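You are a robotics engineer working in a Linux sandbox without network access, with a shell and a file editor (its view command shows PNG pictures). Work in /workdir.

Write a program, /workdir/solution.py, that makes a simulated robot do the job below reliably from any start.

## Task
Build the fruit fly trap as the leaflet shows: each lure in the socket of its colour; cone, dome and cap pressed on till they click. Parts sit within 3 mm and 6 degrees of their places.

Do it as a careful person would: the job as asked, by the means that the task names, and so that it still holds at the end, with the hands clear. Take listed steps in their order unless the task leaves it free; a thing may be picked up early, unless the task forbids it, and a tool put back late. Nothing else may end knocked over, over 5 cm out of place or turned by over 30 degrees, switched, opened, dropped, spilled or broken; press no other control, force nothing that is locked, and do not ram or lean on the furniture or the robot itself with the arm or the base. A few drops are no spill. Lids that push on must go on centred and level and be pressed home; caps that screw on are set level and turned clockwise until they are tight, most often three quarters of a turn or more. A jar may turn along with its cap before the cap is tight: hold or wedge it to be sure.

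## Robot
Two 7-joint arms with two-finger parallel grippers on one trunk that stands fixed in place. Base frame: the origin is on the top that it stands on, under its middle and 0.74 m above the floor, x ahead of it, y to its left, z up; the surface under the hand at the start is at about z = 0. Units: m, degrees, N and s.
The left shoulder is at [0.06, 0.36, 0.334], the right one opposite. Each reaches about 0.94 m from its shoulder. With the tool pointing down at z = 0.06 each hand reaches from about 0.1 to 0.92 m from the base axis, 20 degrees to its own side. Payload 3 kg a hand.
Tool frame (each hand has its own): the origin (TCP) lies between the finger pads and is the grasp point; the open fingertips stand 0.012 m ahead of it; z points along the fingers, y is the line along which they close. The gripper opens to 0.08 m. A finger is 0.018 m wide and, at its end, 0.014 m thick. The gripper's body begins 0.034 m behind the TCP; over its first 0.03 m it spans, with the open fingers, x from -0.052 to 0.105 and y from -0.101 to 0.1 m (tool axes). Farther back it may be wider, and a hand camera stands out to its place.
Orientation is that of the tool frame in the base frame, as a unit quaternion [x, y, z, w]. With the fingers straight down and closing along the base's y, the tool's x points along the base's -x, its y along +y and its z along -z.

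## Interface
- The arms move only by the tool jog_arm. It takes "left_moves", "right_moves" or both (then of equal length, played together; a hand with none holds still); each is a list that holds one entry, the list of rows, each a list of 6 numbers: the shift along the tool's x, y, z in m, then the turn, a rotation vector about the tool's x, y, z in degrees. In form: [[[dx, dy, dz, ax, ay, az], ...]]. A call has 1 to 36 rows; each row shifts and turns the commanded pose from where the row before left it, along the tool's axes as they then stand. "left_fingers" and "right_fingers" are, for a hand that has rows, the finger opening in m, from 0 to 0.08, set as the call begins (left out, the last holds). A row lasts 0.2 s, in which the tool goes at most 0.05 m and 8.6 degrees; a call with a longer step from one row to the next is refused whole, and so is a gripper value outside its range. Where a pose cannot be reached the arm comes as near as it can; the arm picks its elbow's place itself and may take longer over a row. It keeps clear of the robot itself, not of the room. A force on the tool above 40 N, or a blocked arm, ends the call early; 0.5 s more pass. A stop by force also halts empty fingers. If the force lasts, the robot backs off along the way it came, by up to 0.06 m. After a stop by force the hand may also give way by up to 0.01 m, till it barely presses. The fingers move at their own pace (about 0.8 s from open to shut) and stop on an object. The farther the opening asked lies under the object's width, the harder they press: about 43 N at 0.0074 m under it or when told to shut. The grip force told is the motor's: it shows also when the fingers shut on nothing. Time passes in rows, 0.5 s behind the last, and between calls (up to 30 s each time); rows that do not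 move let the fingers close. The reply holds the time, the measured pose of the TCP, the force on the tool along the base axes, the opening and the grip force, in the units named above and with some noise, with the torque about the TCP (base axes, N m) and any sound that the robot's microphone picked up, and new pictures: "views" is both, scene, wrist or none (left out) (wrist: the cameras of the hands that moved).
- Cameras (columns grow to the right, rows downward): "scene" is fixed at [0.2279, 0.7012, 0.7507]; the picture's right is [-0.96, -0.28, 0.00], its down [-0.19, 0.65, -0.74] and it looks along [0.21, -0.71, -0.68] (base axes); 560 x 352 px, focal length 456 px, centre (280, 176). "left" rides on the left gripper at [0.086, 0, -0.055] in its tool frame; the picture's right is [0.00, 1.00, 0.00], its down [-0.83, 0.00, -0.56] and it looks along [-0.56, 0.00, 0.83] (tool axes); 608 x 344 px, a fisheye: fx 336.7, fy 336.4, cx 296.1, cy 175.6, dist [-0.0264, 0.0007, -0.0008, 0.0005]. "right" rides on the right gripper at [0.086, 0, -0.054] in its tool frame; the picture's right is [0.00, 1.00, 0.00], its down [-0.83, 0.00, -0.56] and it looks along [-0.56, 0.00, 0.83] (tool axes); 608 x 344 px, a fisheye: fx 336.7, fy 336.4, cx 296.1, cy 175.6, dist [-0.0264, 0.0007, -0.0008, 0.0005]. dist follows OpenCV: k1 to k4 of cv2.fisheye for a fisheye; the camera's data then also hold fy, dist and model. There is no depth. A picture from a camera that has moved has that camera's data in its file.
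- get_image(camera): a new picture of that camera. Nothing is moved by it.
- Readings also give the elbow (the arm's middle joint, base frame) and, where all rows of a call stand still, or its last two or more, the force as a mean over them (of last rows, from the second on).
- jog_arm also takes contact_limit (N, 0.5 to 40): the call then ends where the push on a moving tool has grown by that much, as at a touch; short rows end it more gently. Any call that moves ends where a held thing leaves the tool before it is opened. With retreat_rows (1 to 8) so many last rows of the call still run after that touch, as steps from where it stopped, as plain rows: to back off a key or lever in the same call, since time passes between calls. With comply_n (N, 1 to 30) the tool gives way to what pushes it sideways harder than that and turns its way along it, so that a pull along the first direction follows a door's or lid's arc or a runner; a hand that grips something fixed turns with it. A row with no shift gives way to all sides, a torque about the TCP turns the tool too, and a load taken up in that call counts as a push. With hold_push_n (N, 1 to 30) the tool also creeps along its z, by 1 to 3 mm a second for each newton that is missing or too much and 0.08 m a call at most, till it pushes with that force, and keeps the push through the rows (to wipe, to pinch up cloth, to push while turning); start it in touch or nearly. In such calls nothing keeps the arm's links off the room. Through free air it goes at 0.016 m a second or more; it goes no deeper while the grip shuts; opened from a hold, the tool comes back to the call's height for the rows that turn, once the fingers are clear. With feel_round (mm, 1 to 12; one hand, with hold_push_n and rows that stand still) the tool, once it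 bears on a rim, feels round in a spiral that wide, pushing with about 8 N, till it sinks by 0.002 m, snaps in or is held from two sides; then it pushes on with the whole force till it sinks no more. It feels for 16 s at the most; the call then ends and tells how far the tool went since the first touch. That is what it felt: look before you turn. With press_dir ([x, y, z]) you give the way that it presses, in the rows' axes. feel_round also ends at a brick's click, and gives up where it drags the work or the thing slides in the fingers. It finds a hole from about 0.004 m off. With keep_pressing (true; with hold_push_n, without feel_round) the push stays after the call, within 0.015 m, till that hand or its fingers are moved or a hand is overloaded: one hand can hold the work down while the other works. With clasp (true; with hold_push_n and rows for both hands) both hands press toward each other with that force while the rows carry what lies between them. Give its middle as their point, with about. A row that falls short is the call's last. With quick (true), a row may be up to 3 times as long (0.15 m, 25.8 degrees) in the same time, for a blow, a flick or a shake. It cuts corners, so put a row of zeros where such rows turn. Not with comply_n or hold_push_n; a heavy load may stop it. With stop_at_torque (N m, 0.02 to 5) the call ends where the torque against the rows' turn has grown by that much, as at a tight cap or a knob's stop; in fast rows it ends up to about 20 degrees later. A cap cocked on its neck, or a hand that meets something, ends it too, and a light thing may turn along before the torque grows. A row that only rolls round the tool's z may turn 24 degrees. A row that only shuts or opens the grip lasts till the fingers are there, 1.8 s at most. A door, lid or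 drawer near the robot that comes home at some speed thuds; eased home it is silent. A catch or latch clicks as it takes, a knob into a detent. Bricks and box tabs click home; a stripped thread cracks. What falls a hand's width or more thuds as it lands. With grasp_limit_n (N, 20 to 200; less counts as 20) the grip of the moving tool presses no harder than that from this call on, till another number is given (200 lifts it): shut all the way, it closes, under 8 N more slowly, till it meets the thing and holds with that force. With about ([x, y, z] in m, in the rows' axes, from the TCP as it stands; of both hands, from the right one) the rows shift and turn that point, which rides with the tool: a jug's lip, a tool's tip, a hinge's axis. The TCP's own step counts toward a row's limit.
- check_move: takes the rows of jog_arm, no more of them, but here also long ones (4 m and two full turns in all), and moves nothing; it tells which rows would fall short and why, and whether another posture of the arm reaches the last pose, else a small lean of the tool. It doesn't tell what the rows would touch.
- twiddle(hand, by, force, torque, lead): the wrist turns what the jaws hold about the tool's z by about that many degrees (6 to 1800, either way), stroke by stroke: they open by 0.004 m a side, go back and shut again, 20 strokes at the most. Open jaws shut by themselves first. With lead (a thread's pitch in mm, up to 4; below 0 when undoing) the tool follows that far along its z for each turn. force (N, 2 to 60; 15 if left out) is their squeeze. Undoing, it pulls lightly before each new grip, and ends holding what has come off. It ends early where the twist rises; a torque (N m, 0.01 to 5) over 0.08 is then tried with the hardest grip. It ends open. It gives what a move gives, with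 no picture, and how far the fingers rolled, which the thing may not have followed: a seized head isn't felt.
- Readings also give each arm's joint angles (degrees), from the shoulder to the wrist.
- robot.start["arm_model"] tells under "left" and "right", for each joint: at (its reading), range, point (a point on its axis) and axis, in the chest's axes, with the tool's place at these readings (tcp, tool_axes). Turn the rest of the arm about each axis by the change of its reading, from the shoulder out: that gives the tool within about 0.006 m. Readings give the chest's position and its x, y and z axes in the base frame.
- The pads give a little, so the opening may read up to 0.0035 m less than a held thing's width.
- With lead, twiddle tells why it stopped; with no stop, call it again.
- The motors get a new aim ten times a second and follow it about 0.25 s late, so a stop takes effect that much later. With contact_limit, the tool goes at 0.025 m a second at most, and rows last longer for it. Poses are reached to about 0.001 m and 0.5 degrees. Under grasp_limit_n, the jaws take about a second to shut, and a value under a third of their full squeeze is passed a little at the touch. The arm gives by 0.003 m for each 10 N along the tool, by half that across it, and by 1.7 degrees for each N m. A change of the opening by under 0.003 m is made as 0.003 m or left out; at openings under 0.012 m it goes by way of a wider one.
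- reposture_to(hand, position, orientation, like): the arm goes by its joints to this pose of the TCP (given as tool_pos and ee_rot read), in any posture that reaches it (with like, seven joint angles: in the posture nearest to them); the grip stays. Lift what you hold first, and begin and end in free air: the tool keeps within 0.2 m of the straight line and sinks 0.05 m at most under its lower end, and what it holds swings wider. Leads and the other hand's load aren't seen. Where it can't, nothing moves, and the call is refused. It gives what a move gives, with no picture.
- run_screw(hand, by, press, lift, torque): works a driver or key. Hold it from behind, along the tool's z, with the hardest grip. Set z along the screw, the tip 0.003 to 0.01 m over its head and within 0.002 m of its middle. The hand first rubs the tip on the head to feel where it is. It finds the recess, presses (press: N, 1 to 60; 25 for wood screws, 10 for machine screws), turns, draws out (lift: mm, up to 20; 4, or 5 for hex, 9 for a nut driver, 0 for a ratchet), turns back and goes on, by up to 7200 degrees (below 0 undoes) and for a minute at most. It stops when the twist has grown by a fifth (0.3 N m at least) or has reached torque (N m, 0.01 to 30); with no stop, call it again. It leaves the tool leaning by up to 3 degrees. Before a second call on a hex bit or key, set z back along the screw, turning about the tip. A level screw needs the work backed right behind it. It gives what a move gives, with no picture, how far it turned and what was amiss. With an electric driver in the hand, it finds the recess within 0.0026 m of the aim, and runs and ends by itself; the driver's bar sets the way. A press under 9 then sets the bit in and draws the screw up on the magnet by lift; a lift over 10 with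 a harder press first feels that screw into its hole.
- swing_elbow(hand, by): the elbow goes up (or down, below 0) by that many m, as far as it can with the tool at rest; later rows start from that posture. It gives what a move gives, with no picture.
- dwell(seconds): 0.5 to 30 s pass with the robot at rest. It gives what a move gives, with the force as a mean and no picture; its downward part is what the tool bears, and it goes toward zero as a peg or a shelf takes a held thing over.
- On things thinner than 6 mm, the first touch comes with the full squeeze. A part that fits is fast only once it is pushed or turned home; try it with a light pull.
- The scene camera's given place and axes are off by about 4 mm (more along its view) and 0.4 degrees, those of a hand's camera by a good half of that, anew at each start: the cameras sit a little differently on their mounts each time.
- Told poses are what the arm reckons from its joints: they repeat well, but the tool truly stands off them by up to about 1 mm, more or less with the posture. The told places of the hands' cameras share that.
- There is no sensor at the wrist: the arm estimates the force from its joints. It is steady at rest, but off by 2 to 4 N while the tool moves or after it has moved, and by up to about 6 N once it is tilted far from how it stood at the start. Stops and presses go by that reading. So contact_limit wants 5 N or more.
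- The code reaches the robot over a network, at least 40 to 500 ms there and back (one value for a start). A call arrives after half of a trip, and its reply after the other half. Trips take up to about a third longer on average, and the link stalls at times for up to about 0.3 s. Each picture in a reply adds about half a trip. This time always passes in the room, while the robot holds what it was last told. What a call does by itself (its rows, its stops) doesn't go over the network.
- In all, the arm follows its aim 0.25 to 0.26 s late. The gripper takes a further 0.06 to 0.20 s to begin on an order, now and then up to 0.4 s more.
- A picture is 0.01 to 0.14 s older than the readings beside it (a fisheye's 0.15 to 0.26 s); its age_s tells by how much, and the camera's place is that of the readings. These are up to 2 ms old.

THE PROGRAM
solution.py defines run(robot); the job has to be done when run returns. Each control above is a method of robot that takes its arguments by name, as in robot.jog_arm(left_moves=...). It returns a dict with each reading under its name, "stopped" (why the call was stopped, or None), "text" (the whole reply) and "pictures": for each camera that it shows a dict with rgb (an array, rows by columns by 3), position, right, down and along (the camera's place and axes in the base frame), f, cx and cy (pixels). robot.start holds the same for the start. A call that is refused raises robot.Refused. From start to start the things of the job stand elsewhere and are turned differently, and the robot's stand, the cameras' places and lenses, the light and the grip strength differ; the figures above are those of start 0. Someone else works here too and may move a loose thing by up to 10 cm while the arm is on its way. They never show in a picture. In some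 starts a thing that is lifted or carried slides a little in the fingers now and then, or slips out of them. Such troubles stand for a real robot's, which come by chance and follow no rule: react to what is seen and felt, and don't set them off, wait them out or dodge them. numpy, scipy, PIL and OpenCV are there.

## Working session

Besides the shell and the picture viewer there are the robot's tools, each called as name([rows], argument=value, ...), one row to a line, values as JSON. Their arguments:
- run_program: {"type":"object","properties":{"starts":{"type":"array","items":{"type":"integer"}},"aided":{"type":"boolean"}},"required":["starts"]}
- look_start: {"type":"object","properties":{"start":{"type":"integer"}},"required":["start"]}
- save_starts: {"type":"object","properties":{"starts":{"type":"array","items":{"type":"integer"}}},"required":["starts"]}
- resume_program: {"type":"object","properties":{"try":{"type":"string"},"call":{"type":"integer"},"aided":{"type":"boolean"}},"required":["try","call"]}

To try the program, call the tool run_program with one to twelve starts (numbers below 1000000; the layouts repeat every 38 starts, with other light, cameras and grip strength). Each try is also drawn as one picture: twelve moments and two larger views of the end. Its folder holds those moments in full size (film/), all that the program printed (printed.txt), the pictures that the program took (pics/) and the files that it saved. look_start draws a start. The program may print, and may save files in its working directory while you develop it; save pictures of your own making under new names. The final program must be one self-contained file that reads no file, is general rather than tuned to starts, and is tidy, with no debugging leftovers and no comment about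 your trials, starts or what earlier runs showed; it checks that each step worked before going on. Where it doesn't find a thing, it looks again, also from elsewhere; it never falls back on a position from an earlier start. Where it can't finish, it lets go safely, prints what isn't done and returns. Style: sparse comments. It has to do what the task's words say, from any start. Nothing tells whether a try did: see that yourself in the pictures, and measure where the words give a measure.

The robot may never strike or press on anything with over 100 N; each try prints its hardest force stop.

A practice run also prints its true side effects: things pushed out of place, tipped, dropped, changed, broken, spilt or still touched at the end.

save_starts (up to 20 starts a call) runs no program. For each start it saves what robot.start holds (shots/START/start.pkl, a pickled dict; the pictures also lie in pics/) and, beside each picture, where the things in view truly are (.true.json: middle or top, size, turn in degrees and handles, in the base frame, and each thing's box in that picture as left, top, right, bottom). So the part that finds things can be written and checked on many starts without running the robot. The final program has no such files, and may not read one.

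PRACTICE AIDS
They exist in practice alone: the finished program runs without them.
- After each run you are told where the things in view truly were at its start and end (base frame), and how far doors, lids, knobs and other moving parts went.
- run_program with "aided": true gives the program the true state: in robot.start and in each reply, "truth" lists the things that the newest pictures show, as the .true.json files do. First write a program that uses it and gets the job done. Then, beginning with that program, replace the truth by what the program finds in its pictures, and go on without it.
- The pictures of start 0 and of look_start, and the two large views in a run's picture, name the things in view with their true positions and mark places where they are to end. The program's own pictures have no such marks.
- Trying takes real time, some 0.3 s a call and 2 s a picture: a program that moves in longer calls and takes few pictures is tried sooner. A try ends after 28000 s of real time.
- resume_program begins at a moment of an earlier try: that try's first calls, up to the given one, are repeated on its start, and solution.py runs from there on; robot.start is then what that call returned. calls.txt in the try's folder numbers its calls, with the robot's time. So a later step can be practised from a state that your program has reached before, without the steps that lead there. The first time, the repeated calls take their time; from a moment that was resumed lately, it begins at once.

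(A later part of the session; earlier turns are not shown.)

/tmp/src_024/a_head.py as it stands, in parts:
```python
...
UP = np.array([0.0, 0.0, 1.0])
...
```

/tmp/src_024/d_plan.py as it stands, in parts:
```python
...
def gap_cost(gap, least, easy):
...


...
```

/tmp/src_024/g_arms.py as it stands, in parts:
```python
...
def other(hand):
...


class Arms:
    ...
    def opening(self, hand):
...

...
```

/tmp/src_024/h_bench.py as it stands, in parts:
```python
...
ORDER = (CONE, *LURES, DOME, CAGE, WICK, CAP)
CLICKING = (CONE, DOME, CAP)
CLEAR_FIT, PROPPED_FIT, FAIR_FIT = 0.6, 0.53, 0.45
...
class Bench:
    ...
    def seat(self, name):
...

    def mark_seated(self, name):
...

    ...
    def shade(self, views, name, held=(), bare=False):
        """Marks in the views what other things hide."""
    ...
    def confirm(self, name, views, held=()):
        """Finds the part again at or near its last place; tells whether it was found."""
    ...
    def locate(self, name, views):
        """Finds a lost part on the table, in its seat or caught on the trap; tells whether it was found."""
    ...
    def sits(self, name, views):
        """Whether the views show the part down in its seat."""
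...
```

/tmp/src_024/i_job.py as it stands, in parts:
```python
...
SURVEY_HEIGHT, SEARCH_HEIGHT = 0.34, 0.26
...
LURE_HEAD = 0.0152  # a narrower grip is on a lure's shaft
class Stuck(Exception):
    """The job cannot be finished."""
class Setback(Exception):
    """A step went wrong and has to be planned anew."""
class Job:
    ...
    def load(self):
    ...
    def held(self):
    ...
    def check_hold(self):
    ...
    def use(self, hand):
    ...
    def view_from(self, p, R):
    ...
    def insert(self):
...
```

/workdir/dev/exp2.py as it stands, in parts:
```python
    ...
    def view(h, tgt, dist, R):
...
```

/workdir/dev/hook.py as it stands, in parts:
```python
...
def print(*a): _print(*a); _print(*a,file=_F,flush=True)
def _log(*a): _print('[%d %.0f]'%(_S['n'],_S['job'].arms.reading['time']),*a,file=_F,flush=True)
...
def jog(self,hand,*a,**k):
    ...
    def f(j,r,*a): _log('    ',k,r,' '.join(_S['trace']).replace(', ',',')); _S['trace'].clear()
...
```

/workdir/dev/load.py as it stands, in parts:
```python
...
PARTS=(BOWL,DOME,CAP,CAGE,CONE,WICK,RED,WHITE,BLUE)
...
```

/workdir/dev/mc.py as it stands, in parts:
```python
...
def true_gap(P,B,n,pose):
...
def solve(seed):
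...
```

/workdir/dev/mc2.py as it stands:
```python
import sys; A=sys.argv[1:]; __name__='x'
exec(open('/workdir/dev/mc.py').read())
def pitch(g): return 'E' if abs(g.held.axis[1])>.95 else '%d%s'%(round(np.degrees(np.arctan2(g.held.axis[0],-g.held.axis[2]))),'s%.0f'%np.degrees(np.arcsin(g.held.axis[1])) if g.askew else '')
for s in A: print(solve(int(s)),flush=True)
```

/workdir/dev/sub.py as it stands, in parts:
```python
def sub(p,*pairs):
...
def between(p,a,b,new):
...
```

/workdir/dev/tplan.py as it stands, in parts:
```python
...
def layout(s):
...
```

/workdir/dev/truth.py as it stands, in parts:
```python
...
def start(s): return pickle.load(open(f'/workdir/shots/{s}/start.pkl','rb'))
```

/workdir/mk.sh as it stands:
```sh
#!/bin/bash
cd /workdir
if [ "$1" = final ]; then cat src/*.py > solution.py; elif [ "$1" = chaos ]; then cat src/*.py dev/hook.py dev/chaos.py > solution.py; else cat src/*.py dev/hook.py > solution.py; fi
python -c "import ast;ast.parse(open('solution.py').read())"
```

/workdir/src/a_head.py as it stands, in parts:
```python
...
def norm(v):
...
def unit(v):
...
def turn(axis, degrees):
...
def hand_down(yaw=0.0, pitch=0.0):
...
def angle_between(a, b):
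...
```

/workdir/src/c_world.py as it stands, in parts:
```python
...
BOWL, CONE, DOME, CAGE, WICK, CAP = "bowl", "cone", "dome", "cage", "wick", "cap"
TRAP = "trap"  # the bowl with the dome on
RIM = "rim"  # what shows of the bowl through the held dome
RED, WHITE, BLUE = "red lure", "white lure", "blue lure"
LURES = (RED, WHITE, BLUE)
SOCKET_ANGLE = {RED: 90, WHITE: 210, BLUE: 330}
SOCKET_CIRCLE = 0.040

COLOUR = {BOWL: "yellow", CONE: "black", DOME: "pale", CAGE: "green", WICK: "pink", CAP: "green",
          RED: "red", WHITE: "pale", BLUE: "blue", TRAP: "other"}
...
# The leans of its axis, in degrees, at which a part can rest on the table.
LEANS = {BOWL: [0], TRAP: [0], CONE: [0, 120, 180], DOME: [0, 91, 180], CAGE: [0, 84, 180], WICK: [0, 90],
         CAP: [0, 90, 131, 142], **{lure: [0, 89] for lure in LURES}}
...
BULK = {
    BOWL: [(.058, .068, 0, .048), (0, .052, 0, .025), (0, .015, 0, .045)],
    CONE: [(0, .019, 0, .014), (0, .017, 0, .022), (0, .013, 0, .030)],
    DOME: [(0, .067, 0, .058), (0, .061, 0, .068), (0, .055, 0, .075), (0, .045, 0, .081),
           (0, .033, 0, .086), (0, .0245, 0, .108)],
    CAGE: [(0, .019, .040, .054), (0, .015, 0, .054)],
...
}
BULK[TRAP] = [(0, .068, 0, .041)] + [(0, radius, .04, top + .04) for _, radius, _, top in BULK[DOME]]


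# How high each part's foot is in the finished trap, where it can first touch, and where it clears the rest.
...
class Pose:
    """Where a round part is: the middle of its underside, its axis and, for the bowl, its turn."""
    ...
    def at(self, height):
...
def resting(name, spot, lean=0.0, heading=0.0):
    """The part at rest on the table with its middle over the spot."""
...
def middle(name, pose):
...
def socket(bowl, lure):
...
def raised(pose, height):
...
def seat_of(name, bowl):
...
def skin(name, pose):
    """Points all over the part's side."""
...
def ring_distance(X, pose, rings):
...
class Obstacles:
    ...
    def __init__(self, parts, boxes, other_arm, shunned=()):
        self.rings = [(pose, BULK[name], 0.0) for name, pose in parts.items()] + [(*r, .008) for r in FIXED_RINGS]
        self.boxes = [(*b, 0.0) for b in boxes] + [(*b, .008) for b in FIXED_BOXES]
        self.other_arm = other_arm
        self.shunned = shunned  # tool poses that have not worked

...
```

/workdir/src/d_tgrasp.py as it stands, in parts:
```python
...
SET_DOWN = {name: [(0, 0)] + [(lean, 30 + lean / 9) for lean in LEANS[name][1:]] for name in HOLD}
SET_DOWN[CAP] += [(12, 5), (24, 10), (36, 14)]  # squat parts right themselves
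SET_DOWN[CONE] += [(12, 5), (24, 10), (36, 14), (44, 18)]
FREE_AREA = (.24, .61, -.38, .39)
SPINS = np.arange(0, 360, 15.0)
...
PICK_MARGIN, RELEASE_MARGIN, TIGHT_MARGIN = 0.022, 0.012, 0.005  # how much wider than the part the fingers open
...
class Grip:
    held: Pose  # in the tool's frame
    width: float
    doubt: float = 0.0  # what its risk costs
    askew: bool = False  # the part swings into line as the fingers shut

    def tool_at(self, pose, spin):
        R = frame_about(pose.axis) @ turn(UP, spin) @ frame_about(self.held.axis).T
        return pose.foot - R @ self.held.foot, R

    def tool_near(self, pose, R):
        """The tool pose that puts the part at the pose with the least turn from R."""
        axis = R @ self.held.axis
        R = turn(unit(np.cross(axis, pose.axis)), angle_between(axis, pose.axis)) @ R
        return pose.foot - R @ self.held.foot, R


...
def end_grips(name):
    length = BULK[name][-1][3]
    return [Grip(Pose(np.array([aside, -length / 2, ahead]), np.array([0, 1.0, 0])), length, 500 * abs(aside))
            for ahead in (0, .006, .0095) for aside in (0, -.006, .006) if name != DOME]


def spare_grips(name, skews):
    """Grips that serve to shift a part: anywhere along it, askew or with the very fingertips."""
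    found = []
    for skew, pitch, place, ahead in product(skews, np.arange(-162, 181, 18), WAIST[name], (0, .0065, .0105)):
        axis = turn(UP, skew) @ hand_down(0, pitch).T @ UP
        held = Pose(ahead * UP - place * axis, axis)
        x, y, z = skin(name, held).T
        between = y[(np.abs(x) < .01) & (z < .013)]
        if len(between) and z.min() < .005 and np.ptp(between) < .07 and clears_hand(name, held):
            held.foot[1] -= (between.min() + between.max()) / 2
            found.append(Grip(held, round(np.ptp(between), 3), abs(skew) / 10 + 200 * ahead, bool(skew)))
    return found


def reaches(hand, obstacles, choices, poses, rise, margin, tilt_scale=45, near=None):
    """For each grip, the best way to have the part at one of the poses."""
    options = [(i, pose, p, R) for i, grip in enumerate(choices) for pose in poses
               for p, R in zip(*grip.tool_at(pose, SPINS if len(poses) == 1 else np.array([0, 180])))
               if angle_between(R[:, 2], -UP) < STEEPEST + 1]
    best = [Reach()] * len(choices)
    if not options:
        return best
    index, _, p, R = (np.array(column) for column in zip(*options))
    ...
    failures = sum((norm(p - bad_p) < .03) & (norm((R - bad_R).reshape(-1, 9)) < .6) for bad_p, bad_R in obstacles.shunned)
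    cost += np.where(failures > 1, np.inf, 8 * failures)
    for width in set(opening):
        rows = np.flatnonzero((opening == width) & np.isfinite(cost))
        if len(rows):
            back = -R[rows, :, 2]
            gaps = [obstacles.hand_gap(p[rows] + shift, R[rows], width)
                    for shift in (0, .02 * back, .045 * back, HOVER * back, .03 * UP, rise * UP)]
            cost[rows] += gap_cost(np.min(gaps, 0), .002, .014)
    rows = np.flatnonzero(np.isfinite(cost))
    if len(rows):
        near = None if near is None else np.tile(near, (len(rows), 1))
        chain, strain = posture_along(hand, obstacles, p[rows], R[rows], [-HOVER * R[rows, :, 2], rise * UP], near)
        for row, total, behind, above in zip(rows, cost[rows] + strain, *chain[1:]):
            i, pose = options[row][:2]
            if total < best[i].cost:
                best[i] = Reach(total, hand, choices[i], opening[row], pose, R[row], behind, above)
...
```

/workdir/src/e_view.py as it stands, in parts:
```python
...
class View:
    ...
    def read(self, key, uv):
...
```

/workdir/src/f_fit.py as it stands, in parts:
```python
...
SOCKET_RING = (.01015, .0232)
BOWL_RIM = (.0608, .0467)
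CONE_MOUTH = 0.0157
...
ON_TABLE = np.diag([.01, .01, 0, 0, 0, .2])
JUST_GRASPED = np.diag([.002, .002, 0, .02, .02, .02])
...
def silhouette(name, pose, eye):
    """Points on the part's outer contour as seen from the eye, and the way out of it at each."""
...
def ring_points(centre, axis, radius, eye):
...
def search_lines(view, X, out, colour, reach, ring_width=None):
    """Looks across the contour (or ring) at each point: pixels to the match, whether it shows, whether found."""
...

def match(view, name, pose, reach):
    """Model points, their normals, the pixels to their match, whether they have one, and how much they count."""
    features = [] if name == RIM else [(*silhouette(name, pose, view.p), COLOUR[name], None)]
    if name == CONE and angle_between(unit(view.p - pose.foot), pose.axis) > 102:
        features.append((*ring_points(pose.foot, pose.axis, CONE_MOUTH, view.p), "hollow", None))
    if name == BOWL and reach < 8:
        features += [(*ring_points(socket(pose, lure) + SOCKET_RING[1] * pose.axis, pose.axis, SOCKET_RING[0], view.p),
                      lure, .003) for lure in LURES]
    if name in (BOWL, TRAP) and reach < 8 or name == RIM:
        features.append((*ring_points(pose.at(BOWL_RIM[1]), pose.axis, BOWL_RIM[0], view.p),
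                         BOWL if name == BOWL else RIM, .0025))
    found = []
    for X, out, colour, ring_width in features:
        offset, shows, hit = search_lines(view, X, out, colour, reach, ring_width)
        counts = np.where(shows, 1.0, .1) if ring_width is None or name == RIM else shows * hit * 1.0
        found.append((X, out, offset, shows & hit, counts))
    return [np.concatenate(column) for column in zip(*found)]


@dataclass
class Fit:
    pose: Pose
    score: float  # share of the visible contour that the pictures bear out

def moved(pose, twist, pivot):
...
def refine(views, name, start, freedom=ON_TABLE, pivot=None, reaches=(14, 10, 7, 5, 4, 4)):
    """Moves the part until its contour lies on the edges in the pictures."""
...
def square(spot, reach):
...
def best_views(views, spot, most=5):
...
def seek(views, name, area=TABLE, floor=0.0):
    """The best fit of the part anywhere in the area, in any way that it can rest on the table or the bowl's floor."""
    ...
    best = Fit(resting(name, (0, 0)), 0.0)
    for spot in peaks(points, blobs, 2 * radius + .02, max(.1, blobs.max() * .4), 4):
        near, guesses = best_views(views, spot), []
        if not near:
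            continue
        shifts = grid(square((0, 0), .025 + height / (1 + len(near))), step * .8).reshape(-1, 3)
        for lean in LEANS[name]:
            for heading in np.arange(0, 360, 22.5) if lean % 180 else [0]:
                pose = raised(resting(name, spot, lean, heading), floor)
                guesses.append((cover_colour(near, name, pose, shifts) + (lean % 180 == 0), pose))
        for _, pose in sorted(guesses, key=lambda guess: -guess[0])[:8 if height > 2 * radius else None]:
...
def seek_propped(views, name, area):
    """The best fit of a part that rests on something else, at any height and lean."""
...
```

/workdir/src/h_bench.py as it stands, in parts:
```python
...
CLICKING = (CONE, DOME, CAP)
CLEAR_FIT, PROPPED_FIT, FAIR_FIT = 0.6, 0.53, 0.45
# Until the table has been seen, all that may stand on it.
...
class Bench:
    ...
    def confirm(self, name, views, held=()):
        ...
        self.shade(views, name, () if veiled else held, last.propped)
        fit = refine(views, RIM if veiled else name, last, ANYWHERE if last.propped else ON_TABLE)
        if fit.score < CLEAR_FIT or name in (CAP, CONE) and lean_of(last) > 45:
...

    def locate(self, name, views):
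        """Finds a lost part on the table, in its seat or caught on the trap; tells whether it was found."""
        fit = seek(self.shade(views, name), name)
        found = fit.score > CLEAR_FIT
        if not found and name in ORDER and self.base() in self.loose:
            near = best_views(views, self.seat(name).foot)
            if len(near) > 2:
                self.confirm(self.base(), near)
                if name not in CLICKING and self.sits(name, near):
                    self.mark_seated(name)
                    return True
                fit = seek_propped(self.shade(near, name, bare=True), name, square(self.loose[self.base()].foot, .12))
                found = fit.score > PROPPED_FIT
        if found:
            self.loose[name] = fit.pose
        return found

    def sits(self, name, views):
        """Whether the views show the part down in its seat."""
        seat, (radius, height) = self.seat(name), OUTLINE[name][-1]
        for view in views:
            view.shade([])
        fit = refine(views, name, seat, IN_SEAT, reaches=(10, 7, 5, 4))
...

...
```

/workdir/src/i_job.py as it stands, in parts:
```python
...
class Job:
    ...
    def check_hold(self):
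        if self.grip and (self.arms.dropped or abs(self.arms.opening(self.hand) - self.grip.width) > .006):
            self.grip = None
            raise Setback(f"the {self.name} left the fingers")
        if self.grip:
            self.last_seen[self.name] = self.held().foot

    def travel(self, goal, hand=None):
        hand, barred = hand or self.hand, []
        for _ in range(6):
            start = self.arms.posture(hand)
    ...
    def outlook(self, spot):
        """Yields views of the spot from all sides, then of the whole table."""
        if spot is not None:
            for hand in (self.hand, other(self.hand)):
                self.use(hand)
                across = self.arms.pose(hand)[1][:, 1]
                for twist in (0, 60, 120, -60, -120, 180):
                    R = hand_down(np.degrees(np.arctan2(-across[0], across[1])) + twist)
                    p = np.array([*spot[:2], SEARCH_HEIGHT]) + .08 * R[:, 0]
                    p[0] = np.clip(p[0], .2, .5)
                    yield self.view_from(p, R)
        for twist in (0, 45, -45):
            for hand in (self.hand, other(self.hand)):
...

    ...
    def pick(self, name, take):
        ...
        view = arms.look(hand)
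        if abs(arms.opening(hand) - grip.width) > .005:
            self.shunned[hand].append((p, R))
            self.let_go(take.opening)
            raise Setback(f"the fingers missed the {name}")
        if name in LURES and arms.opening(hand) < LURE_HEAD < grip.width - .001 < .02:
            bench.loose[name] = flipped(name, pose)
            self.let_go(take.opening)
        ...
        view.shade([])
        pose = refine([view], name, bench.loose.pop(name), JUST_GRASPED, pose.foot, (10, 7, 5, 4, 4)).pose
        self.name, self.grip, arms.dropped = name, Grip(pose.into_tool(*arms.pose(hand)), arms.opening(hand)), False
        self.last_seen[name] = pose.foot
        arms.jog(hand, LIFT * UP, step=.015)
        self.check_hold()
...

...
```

View /tmp/m1.png

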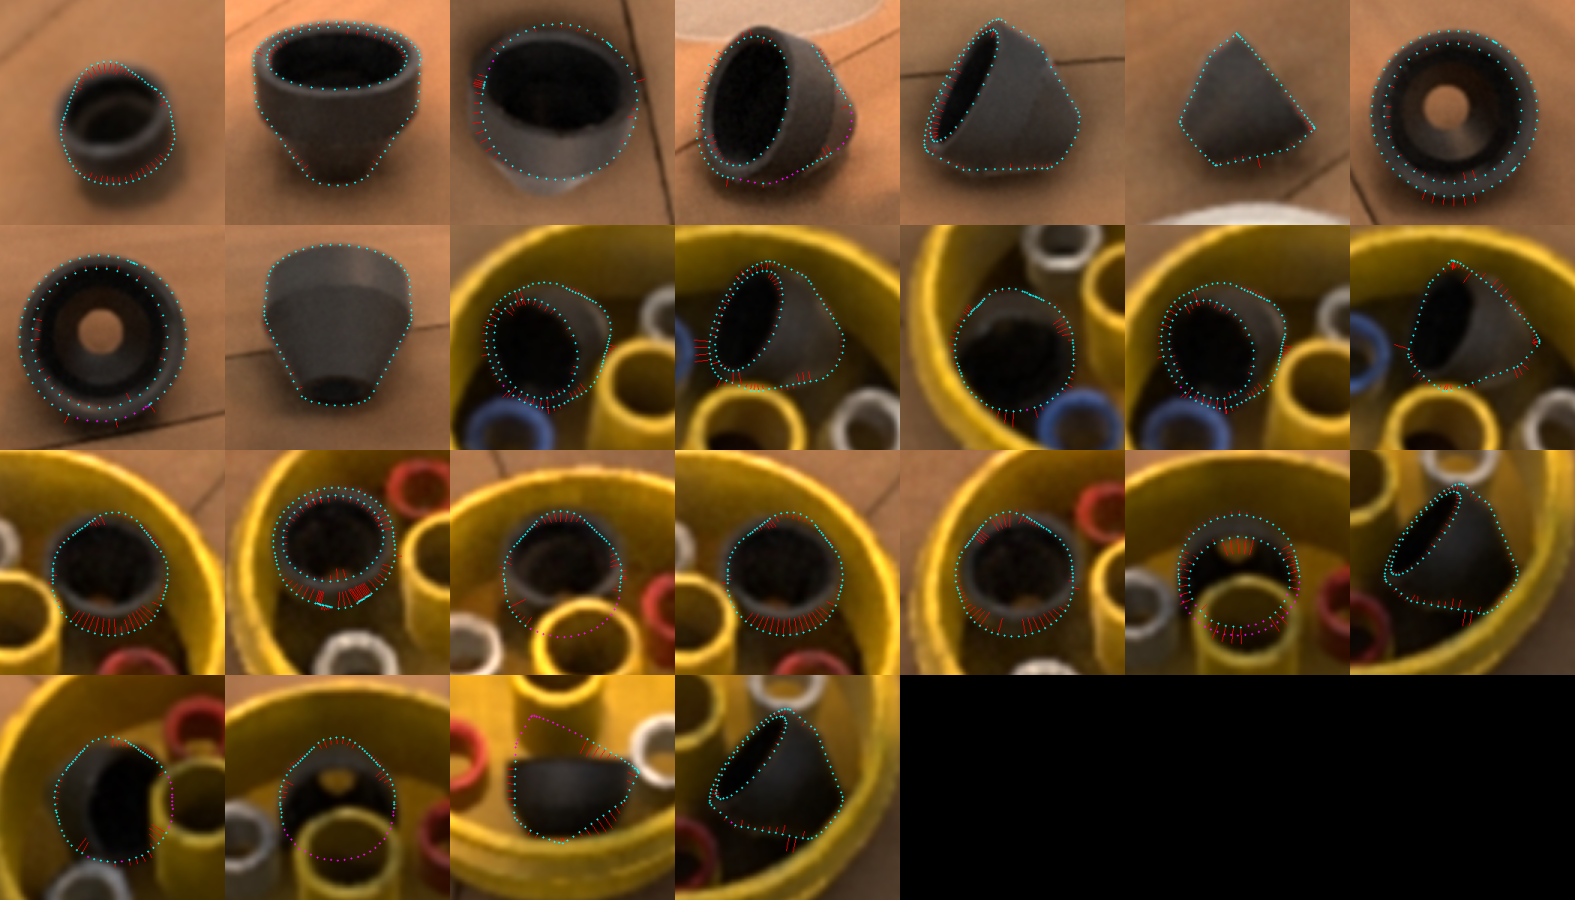

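```bash
cd /workdir && python - <<'E'
import sys; sys.path.insert(0,'dev')
from sub import *
between('src/f_fit.py','def match(','@dataclass\nclass Fit','''def match(view, name, pose, reach):
    """Model points, their normals, the pixels to their match, whether they have one, and how much they count."""
    def ring(centre, radius):
        return ring_points(centre, pose.axis, radius, view.p)

    # Points, colour, a ring's width, and what a point counts when found, not found and hidden.
    features = [] if name == RIM else [(*silhouette(name, pose, view.p), COLOUR[name], None, (1, 1, .1))]
    if name == CONE and angle_between(unit(view.p - pose.foot), pose.axis) > 102:
        features.append((*ring(pose.foot, CONE_MOUTH), "hollow", None, (.5, .5, 0)))
    if name == BOWL and reach < 8:
        features += [(*ring(socket(pose, lure) + SOCKET_RING[1] * pose.axis, SOCKET_RING[0]), lure, .003, (1, 0, 0))
                     for lure in LURES]
    if name in (BOWL, TRAP) and reach < 8 or name == RIM:
        features.append((*ring(pose.at(BOWL_RIM[1]), BOWL_RIM[0]), BOWL if name == BOWL else RIM, .0025,
                         (1, 1, .1) if name == RIM else (1, 0, 0)))
    found = []
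    for X, out, colour, ring_width, counts in features:
        offset, shows, hit = search_lines(view, X, out, colour, reach, ring_width)
        found.append((X, out, offset, shows & hit, np.select([shows & hit, shows], counts[:2], counts[2])))
    return [np.concatenate(column) for column in zip(*found)]


''')
sub('src/f_fit.py',('''                pose = raised(resting(name, spot, lean, heading), floor)
''','''                pose = replace(raised(resting(name, spot, lean, heading), floor), propped=floor > 0)
'''))
sub('src/c_world.py',
('''SOCKET_CIRCLE = 0.040
''','''SOCKET_CIRCLE, BOWL_FLOOR = 0.040, 0.004
'''),
('DOME: [0, 91, 180]','DOME: [0, 91, 132, 180]'),
('''    BOWL: [(.058, .068, 0, .048), (0, .052, 0, .025), (0, .015, 0, .045)],''','''    BOWL: [(.06, .068, 0, .048), (0, .06, 0, BOWL_FLOOR), (0, .014, 0, .045)],'''),
('''for _, radius, _, top in BULK[DOME]]

''','''for _, radius, _, top in BULK[DOME]]
SOCKET_BULK = [(0, .0115, 0, .025)]
'''),
('''        self.boxes = [(*b, 0.0) for b in boxes]''','''        self.rings += [(Pose(socket(parts[BOWL], lure)), SOCKET_BULK, 0.0) for lure in LURES if BOWL in parts]
        self.boxes = [(*b, 0.0) for b in boxes]'''))
sub('src/d_tgrasp.py',
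('''    doubt: float = 0.0  # what its risk costs
    askew: bool = False  # the part swings into line as the fingers shut
''','''    doubt: float = 0.0  # what a makeshift grip costs; the part may swing in it as the fingers shut
'''),
('length, 500 * abs(aside))','length, 1 + 500 * abs(aside))'),
('abs(skew) / 10 + 200 * ahead, bool(skew)))','1 + abs(skew) / 10 + 200 * ahead))'),
('''SET_DOWN[CAP] += [(12, 5), (24, 10), (36, 14)]  # squat parts right themselves
SET_DOWN[CONE] += [(12, 5), (24, 10), (36, 14), (44, 18)]
''','''SET_DOWN[DOME] += [(12, 5), (24, 10)]  # squat parts right themselves
SET_DOWN[CAP] += [(12, 5), (24, 10), (36, 14)]
SET_DOWN[CONE] += [(12, 5), (24, 10), (36, 14), (44, 18)]
'''),
('''gap_cost(np.min(gaps, 0), .002, .014)''','''gap_cost(np.min(gaps, 0), .002 if margin > TIGHT_MARGIN else -.002, .014)'''))
between('src/h_bench.py','    def locate(','    def sits(','''    def locate(self, name, views):
        """Finds a lost part on the table, in its seat or caught on the trap; tells whether it was found."""
        fits = [seek(self.shade(views, name), name)]
        if fits[0].score < SURE_FIT and name in ORDER and self.base() in self.loose:
            near = best_views(self.shade(views, name, bare=True), self.seat(name).foot)
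            if len(near) > 2:
                self.confirm(self.base(), near)
                if name not in CLICKING and self.sits(name, near):
                    self.mark_seated(name)
                    return True
                base, near = self.loose[self.base()], self.shade(near, name, bare=True)
                fits.append(seek_propped(near, name, square(base.foot, .12)))
                if name == CONE:
                    fits.append(seek(near, name, square(base.foot, .06), BOWL_FLOOR))
                    fits[-1].score += .1
        fit = max(fits, key=lambda f: f.score)
        found = fit.score > (SURE_FIT if len(views) < 3 else PROPPED_FIT if fit.pose.propped else CLEAR_FIT)
        if found:
            self.loose[name] = fit.pose
        return found

''')
sub('src/h_bench.py',('CLEAR_FIT, PROPPED_FIT, FAIR_FIT = 0.6, 0.53, 0.45','SURE_FIT, CLEAR_FIT, PROPPED_FIT, FAIR_FIT = 0.75, 0.6, 0.53, 0.45'),
('ANYWHERE if last.propped else ON_TABLE','ANYWHERE / 3 if last.propped else ON_TABLE'))
sub('src/i_job.py',
('''        if self.grip and (self.arms.dropped or abs(self.arms.opening(self.hand) - self.grip.width) > .006):
            self.grip = None
            raise Setback(f"the {self.name} left the fingers")
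        if self.grip:
            self.last_seen[self.name] = self.held().foot
''','''        if self.grip:
            self.last_seen[self.name] = self.held().foot
            if self.arms.dropped or abs(self.arms.opening(self.hand) - self.grip.width) > .006:
                self.grip = None
                raise Setback(f"the {self.name} left the fingers")
'''),
('''        """Yields views of the spot from all sides, then of the whole table."""
        if spot is not None:
            for hand in (self.hand, other(self.hand)):
                self.use(hand)
                across = self.arms.pose(hand)[1][:, 1]
                for twist in (0, 60, 120, -60, -120, 180):
                    R = hand_down(np.degrees(np.arctan2(-across[0], across[1])) + twist)
                    p = np.array([*spot[:2], SEARCH_HEIGHT]) + .08 * R[:, 0]
                    p[0] = np.clip(p[0], .2, .5)
                    yield self.view_from(p, R)
''','''        """Yields views of the spot and of the trap from all sides, then of the whole table."""
        spots = [] if spot is None else [spot]
        base = self.bench.loose.get(self.bench.base())
        if base and all(norm((spot - base.foot)[:2]) > .08 for spot in spots):
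            spots.append(base.foot)
        for hand, spot in product((self.hand, other(self.hand)), spots):
            self.use(hand)
            across = self.arms.pose(hand)[1][:, 1]
            for twist in (0, 60, 120, -60, -120, 180):
                R = hand_down(np.degrees(np.arctan2(-across[0], across[1])) + twist)
                p = np.array([*spot[:2], SEARCH_HEIGHT]) + .08 * R[:, 0]
                p[0] = np.clip(p[0], .2, .5)
                yield self.view_from(p, R)
'''),
('''        if abs(arms.opening(hand) - grip.width) > .005:
''','''        if not (.008 if grip.doubt else grip.width - .005) < arms.opening(hand) < grip.width + .005:
'''),
('''        if name in LURES and arms.opening(hand) < LURE_HEAD < grip.width - .001 < .02:
''','''        if name in LURES and arms.opening(hand) < LURE_HEAD and not grip.doubt and grip.width > LURE_HEAD + .001:
'''),
('''        pose = refine([view], name, bench.loose.pop(name), JUST_GRASPED, pose.foot, (10, 7, 5, 4, 4)).pose
''','''        pose = swung(bench.loose.pop(name), p, R) if grip.doubt else bench.loose.pop(name)
        pose = refine([view], name, pose, JUST_GRASPED, pose.foot, (10, 7, 5, 4, 4)).pose
'''),
('''        self.last_seen[name] = pose.foot
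''',''))
sub('src/d_tgrasp.py',('''def reaches(hand''','''def swung(pose, p, R):
    """The part once the fingers at p, R have shut on it and turned it into line."""
    skew = 90 - angle_between(pose.axis, R[:, 1])
    spin = turn(unit(np.cross(R[:, 1], pose.axis)), skew * (abs(skew) < 70))
    return replace(pose, foot=p + spin @ (pose.foot - p), axis=spin @ pose.axis)


def reaches(hand'''))
E
sed -i 's/if g.askew else/if abs(g.held.axis[1])>.1 else/' dev/mc2.py
python dev/t25.py; python - <<'E'
exec(open('/workdir/dev/load.py').read())
a=turn(UP,30)@[1,0,0]; print(swung(Pose(-a*.02,a),np.zeros(3),np.eye(3)))
E
cat > dev/mc3.py <<'E'
import sys; A=sys.argv[1:]; sys.argv=sys.argv[:1]
exec(open('/workdir/dev/mc2.py').read().replace('A=sys.argv[1:];','').replace('for s in A','for s in []'))
mode=A[0]
def scene(seed):
    rng=np.random.default_rng(seed)
    while True:
        s=int(rng.integers(38)); P,B=layout(s)
        if all(n in P for n in PARTS) and B: break
    bowl=P[BOWL]
    if mode=='cone':
        name=CONE
        while True:
            spot=bowl.foot+turn(UP,bowl.yaw+30+120*rng.integers(3)+rng.normal(0,10))[:,0]*rng.uniform(.032,.042)
            pose=raised(resting(name,spot,rng.choice([120,180,0],p=[.65,.25,.1]),rng.uniform(0,360)),.004); X=skin(name,pose)
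            if min(ring_distance(X,bowl,[(.063,.068,0,.048),(0,.0135,0,.045)]).min(),*(ring_distance(X,Pose(socket(bowl,l)),SOCKET_BULK).min() for l in LURES))>1e-4: break
    elif mode=='dome':
        name=DOME
        for n in ORDER[:4]: P[n]=seat_of(n,bowl)
        while True:
            pose=resting(name,P[DOME].foot+rng.normal(0,.05,3),int(A[3]),rng.uniform(0,360))
            if true_gap(P,B,name,pose)>0: break
    else:
        k=int(rng.integers(1,4)); name=ORDER[k]
        for n in ORDER[:k]: P[n]=seat_of(n,bowl)
        best=None
        def clear(pose):
            X=skin(name,pose)
            if X[:,2].min()<.004 or (norm((X-bowl.foot)[:,:2])>np.interp(X[:,2],[0,.039,.04,.048,.049],[.059,.065,.0596,.0596,1])).any(): return False
            return min([ring_distance(X,bowl,[(0,.0135,0,.045)]).min()]+[ring_distance(X,Pose(socket(bowl,l)),SOCKET_BULK).min() for l in LURES]+[ring_distance(X,P[n],BULK[n]).min() for n in ORDER[:k]])>1e-5
        while True:
            ax=unit(rng.normal(0,1,3)); c=bowl.foot+turn(UP,rng.uniform(0,360))[:,0]*rng.uniform(.02,.05)+UP*rng.uniform(.04,.07); pose=Pose(c-ax*.032,ax,propped=True)
            if clear(pose): break
        for i in range(2500):
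            sc=rng.choice([1,.3]); nxt=moved(pose,np.r_[rng.normal(0,.002,3),rng.normal(0,.07,3)]*sc,middle(name,pose))
            if middle(name,nxt)[2]<middle(name,pose)[2] and clear(nxt): pose=nxt
    P[name]=pose; print('   z %.0f'%(middle(name,pose)[2]*1000),end=' ')
    return s,name,P,B,bowl
for s in range(int(A[1]),int(A[2])): print(solve(s),flush=True)
E
export OMP_NUM_THREADS=1 OPENBLAS_NUM_THREADS=1; ((python dev/mc3.py cone 0 16; python dev/mc3.py dome 0 5 132) > /tmp/a.txt 2>&1 & (python dev/mc3.py lure 0 20;  python dev/mc3.py dome 0 3 91) > /tmp/b.txt 2>&1; wait); cat /tmp/a.txt /tmp/b.txt
```

```text
[45, 48] 1 180 0.80 [ 0. -0. -1.] [ 0. -1.  0.]
[50] 1 180 0.87 [ 0.  0. -1.] [ 1. -1.  0.]
[64] 1 118 0.64 [-0.32 -0.81 -0.5 ] [-1.  1.  0.]
[70] 1 118 0.63 [-0.23 -0.84 -0.5 ] [1. 2. 0.]
[76] 1 118 0.80 [-0.3  -0.81 -0.5 ] [1. 0. 0.]
[81] 1 118 0.83 [-0.27 -0.82 -0.5 ] [-0. -1.  0.]
[99] 1 118 0.91 [-0.51 -0.7  -0.5 ] [-2. -0.  0.]
[113] 1 118 0.83 [-0.74  0.45 -0.5 ] [0. 2. 0.]
[116] 1 118 0.83 [-0.83  0.25 -0.5 ] [2. 0. 0.]
[150, 153] 2 119 0.89 [-0.5 -0.7 -0.5] [ 0. -1.  0.]
[150, 153, 156] 3 119 0.90 [-0.49 -0.71 -0.5 ] [ 1. -2.  0.]
[150] 1 119 0.87 [-0.54 -0.68 -0.5 ] [-1. -1.  0.]
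[153] 1 119 0.91 [-0.48 -0.72 -0.5 ] [ 1. -1.  0.]
[156] 1 119 0.66 [ 0.7  -0.51 -0.5 ] [ 9. -1.  0.]
[52, 55] 2 180 0.66 [ 0.  0. -1.] [ 1. -2.  0.]
[52, 55, 58] 3 180 0.74 [ 0. -0. -1.] [-0. -0.  0.]
[52] 1 180 0.72 [-0.23 -0.84 -0.5 ] [ -3. -14.   0.]
[55] 1 180 0.81 [ 0.48 -0.72 -0.5 ] [  8. -12.   0.]
[58] 1 180 0.84 [-0.78 -0.37 -0.5 ] [-14.  -7.   0.]
[52, 54, 57] 3 119 0.75 [ 0.22 -0.84 -0.5 ] [1. 0. 0.]
[52, 54, 57, 60, 62] 5 119 0.78 [ 0.17 -0.85 -0.5 ] [0. 0. 0.]
[54] 1 119 0.72 [ 0.18 -0.85 -0.5 ] [1. 1. 0.]
[57] 1 119 0.55 [ 0.56 -0.66 -0.5 ] [5. 1. 0.]
[60] 1 119 0.49 [-0.82  0.29 -0.5 ] [-2.  4.  0.]
[62] 1 119 1.01 [ 0.16 -0.85 -0.5 ] [0. 1. 0.]
Pose(foot=array([-2.00000000e-02, -1.92296269e-18,  0.00000000e+00]), axis=array([1.00000000e+00, 9.61481343e-17, 0.00000000e+00]), yaw=0.0, propped=False)
   z 19 0 L32 cone lean 119 at [0.18 0.05] gap -47: [shift r139s38:3>119] l96:35>43 r0:1 OK 13s
   z 19 1 L17 cone lean 0 at [ 0.33 -0.04] gap -49: FAIL 5s
   z 19 2 L31 cone lean 119 at [ 0.37 -0.13] gap -47: [shift l-139s-38:4>119] [shift l126:0>119] l96:31>43 l0:1 OK 20s
   z 19 3 L30 cone lean 119 at [0.46 0.19] gap -47: [shift r-90s25:6>119] r96:31>43 r0:1 OK 9s
   z 19 4 L27 cone lean 119 at [0.41 0.48] gap -47: [shift l-139s-38:3>119] r96:34>43 l0:1 OK 10s
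   z 19 5 L25 cone lean 119 at [0.46 0.16] gap -49: [shift r139s-38:3>119] l96:31>43 r0:1 OK 11s
   z 19 6 L16 cone lean 180 at [ 0.47 -0.31] gap -50: [shift l162:5>119] l96:32>43 l0:1 OK 9s
   z 19 7 L35 cone lean 119 at [0.18 0.11] gap -49: [shift r139s-38:3>119] l96:31>43 r0:1 OK 14s
   z 19 8 L27 cone lean 119 at [0.45 0.53] gap -46: [shift l-117s-47:5>119] l96:31>44 l0:1 OK 11s
   z 19 9 L16 cone lean 180 at [ 0.47 -0.25] gap -48: [shift r162:4>119] l96:31>43 l0:1 OK 10s
   z 19 10 L36 cone lean 119 at [0.29 0.26] gap -51: [shift r139s-38:5>119] l96:32>44 r0:1 OK 12s
   z 19 11 L5 cone lean 0 at [ 0.24 -0.02] gap -49: [red lure l0:0>0] [blue lure l0:0>0] FAIL 18s
   z 19 12 L23 cone lean 180 at [0.46 0.46] gap -52: [shift l-162:6>180] r-144:52>119 l96:31>43 l0:1 OK 11s
   z 19 13 L32 cone lean 119 at [0.24 0.06] gap -45: [shift l-117s47:5>119] r96:30>43 r0:1 OK 13s
   z 19 14 L5 cone lean 180 at [0.26 0.03] gap -46: [shift l-162:4>180] l-144:52>119 l96:31>44 l0:1 OK 12s
   z 19 15 L35 cone lean 119 at [0.13 0.07] gap -46: FAIL 6s
   z 51 0 L32 dome lean 131 at [ 0.2  -0.16] gap 53: FAIL 0s
   z 51 1 L17 dome lean 131 at [ 0.28 -0.42] gap 90: FAIL 0s
   z 51 2 L31 dome lean 131 at [-0.02 -0.21] gap 27: FAIL 0s
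   z 51 3 L30 dome lean 131 at [ 0.37 -0.23] gap 19: [cap r36:1>0] FAIL 1s
   z 51 4 L27 dome lean 131 at [0.15 0.19] gap 45: FAIL 0s
   z 12 0 L32 white lure lean 89 at [0.22 0.  ] gap -32: FAIL 5s
   z 12 1 L17 white lure lean 88 at [0.36 0.  ] gap -47: FAIL 4s
   z 26 2 L31 red lure lean 60 at [ 0.38 -0.08] gap -48: [shift l51s20:6>0] r-12:3 OK 11s
   z 33 3 L30 red lure lean 89 at [0.42 0.2 ] gap -41: [shift l110s24:5>89] r72:15>0 r0:3 OK 13s
   z 12 4 L27 blue lure lean 89 at [0.45 0.54] gap -29: FAIL 4s
   z 12 5 L25 blue lure lean 89 at [0.44 0.1 ] gap -28: FAIL 5s
   z 16 6 L16 white lure lean 85 at [ 0.52 -0.28] gap -49: FAIL 6s
   z 12 7 L35 white lure lean 89 at [0.12 0.06] gap -34: FAIL 5s
   z 26 8 L27 red lure lean 117 at [0.43 0.49] gap -48: [shift l110s24:8>89] r-48:13>0 l0:2 OK 12s
   z 12 9 L16 blue lure lean 89 at [ 0.46 -0.31] gap -32: FAIL 5s
   z 24 10 L36 red lure lean 65 at [0.34 0.25] gap -47: [shift r-41s38:6>0] r12:3 OK 11s
   z 26 11 L5 red lure lean 118 at [0.2  0.03] gap -48: [shift l-110s24:4>89] l72:14>0 l0:3 OK 14s
   z 14 12 L23 red lure lean 86 at [0.41 0.48] gap -47: FAIL 4s
   z 12 13 L32 blue lure lean 89 at [0.18 0.05] gap -33: FAIL 4s
   z 24 14 L5 blue lure lean 112 at [0.25 0.04] gap -47: [cap r0:0>0] FAIL 33s
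   z 12 15 L35 blue lure lean 89 at [0.12 0.07] gap -31: FAIL 4s
   z 13 16 L20 white lure lean 89 at [0.2  0.02] gap -34: [cap r0:0>0] FAIL 10s
   z 12 17 L32 red lure lean 89 at [0.18 0.06] gap -34: [blue lure r0:0>0] FAIL 10s
   z 12 18 L33 white lure lean 89 at [ 0.21 -0.08] gap -35: [wick l18:0>0] [cage l36:2>0] FAIL 17s
   z 13 19 L13 blue lure lean 88 at [ 0.14 -0.08] gap -44: FAIL 4s
   z 65 0 L32 dome lean 91 at [ 0.2  -0.16] gap 63: r-24:8 OK 2s
   z 65 1 L17 dome lean 91 at [ 0.28 -0.42] gap 94: l-48:12>0 l0:1 OK 3s
   z 65 2 L31 dome lean 91 at [-0.02 -0.21] gap 27: r-60:15>0 l0:1 OK 5s
```

```bash
cd /workdir && cat > dev/chaos.py <<'E'


# ---- practice only: let parts fall over the bowl to exercise the recovery
_aim=Job.aim
def aim(self):
    if 'rng' not in _S:
        _S['rng']=r=np.random.default_rng(int(abs(self.arms.robot.start['pictures']['scene']['position'][0])*1e6)+1)
        _S['victims']=[CONE,LURES[r.integers(3)]] if r.random()<.6 else [RED,BLUE]
    _aim(self)
    if self.name in _S['victims']:
        r=_S['rng']; _S['victims'].remove(self.name)
        d=self.bench.loose[BOWL].foot-self.held().foot; d[2]=0
        d+=turn(UP,r.uniform(0,360))[:,0]*r.uniform(.015,.045)+UP*r.uniform(.0,.03)
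        self.arms.jog(self.hand,UP*d[2]); self.arms.jog(self.hand,d*[1,1,0])
        _log('CHAOS',self.name,d.round(3))
        self.arms.jog(self.hand,rest=3,fingers=self.grip.width+.008); self.arms.dropped=True; self.check_hold()
Job.aim=aim
_adv=Job.advance
def advance(self,name):
    if name==DOME or _S.get('victims')==[] and name!=self.name: raise Stuck('chaos over')
    _adv(self,name)
Job.advance=advance
E
sed -i "s/^def _pitch(g).*/def _pitch(g): return 'E' if abs(g.held.axis[1])>.95 else '%d%s'%(round(np.degrees(np.arctan2(g.held.axis[0],-g.held.axis[2]))),' skew %.0f doubt %.1f'%(np.degrees(np.arcsin(g.held.axis[1])),g.doubt) if g.doubt else '')/" dev/hook.py && ./mk.sh chaos
```

```text
(no output)
```

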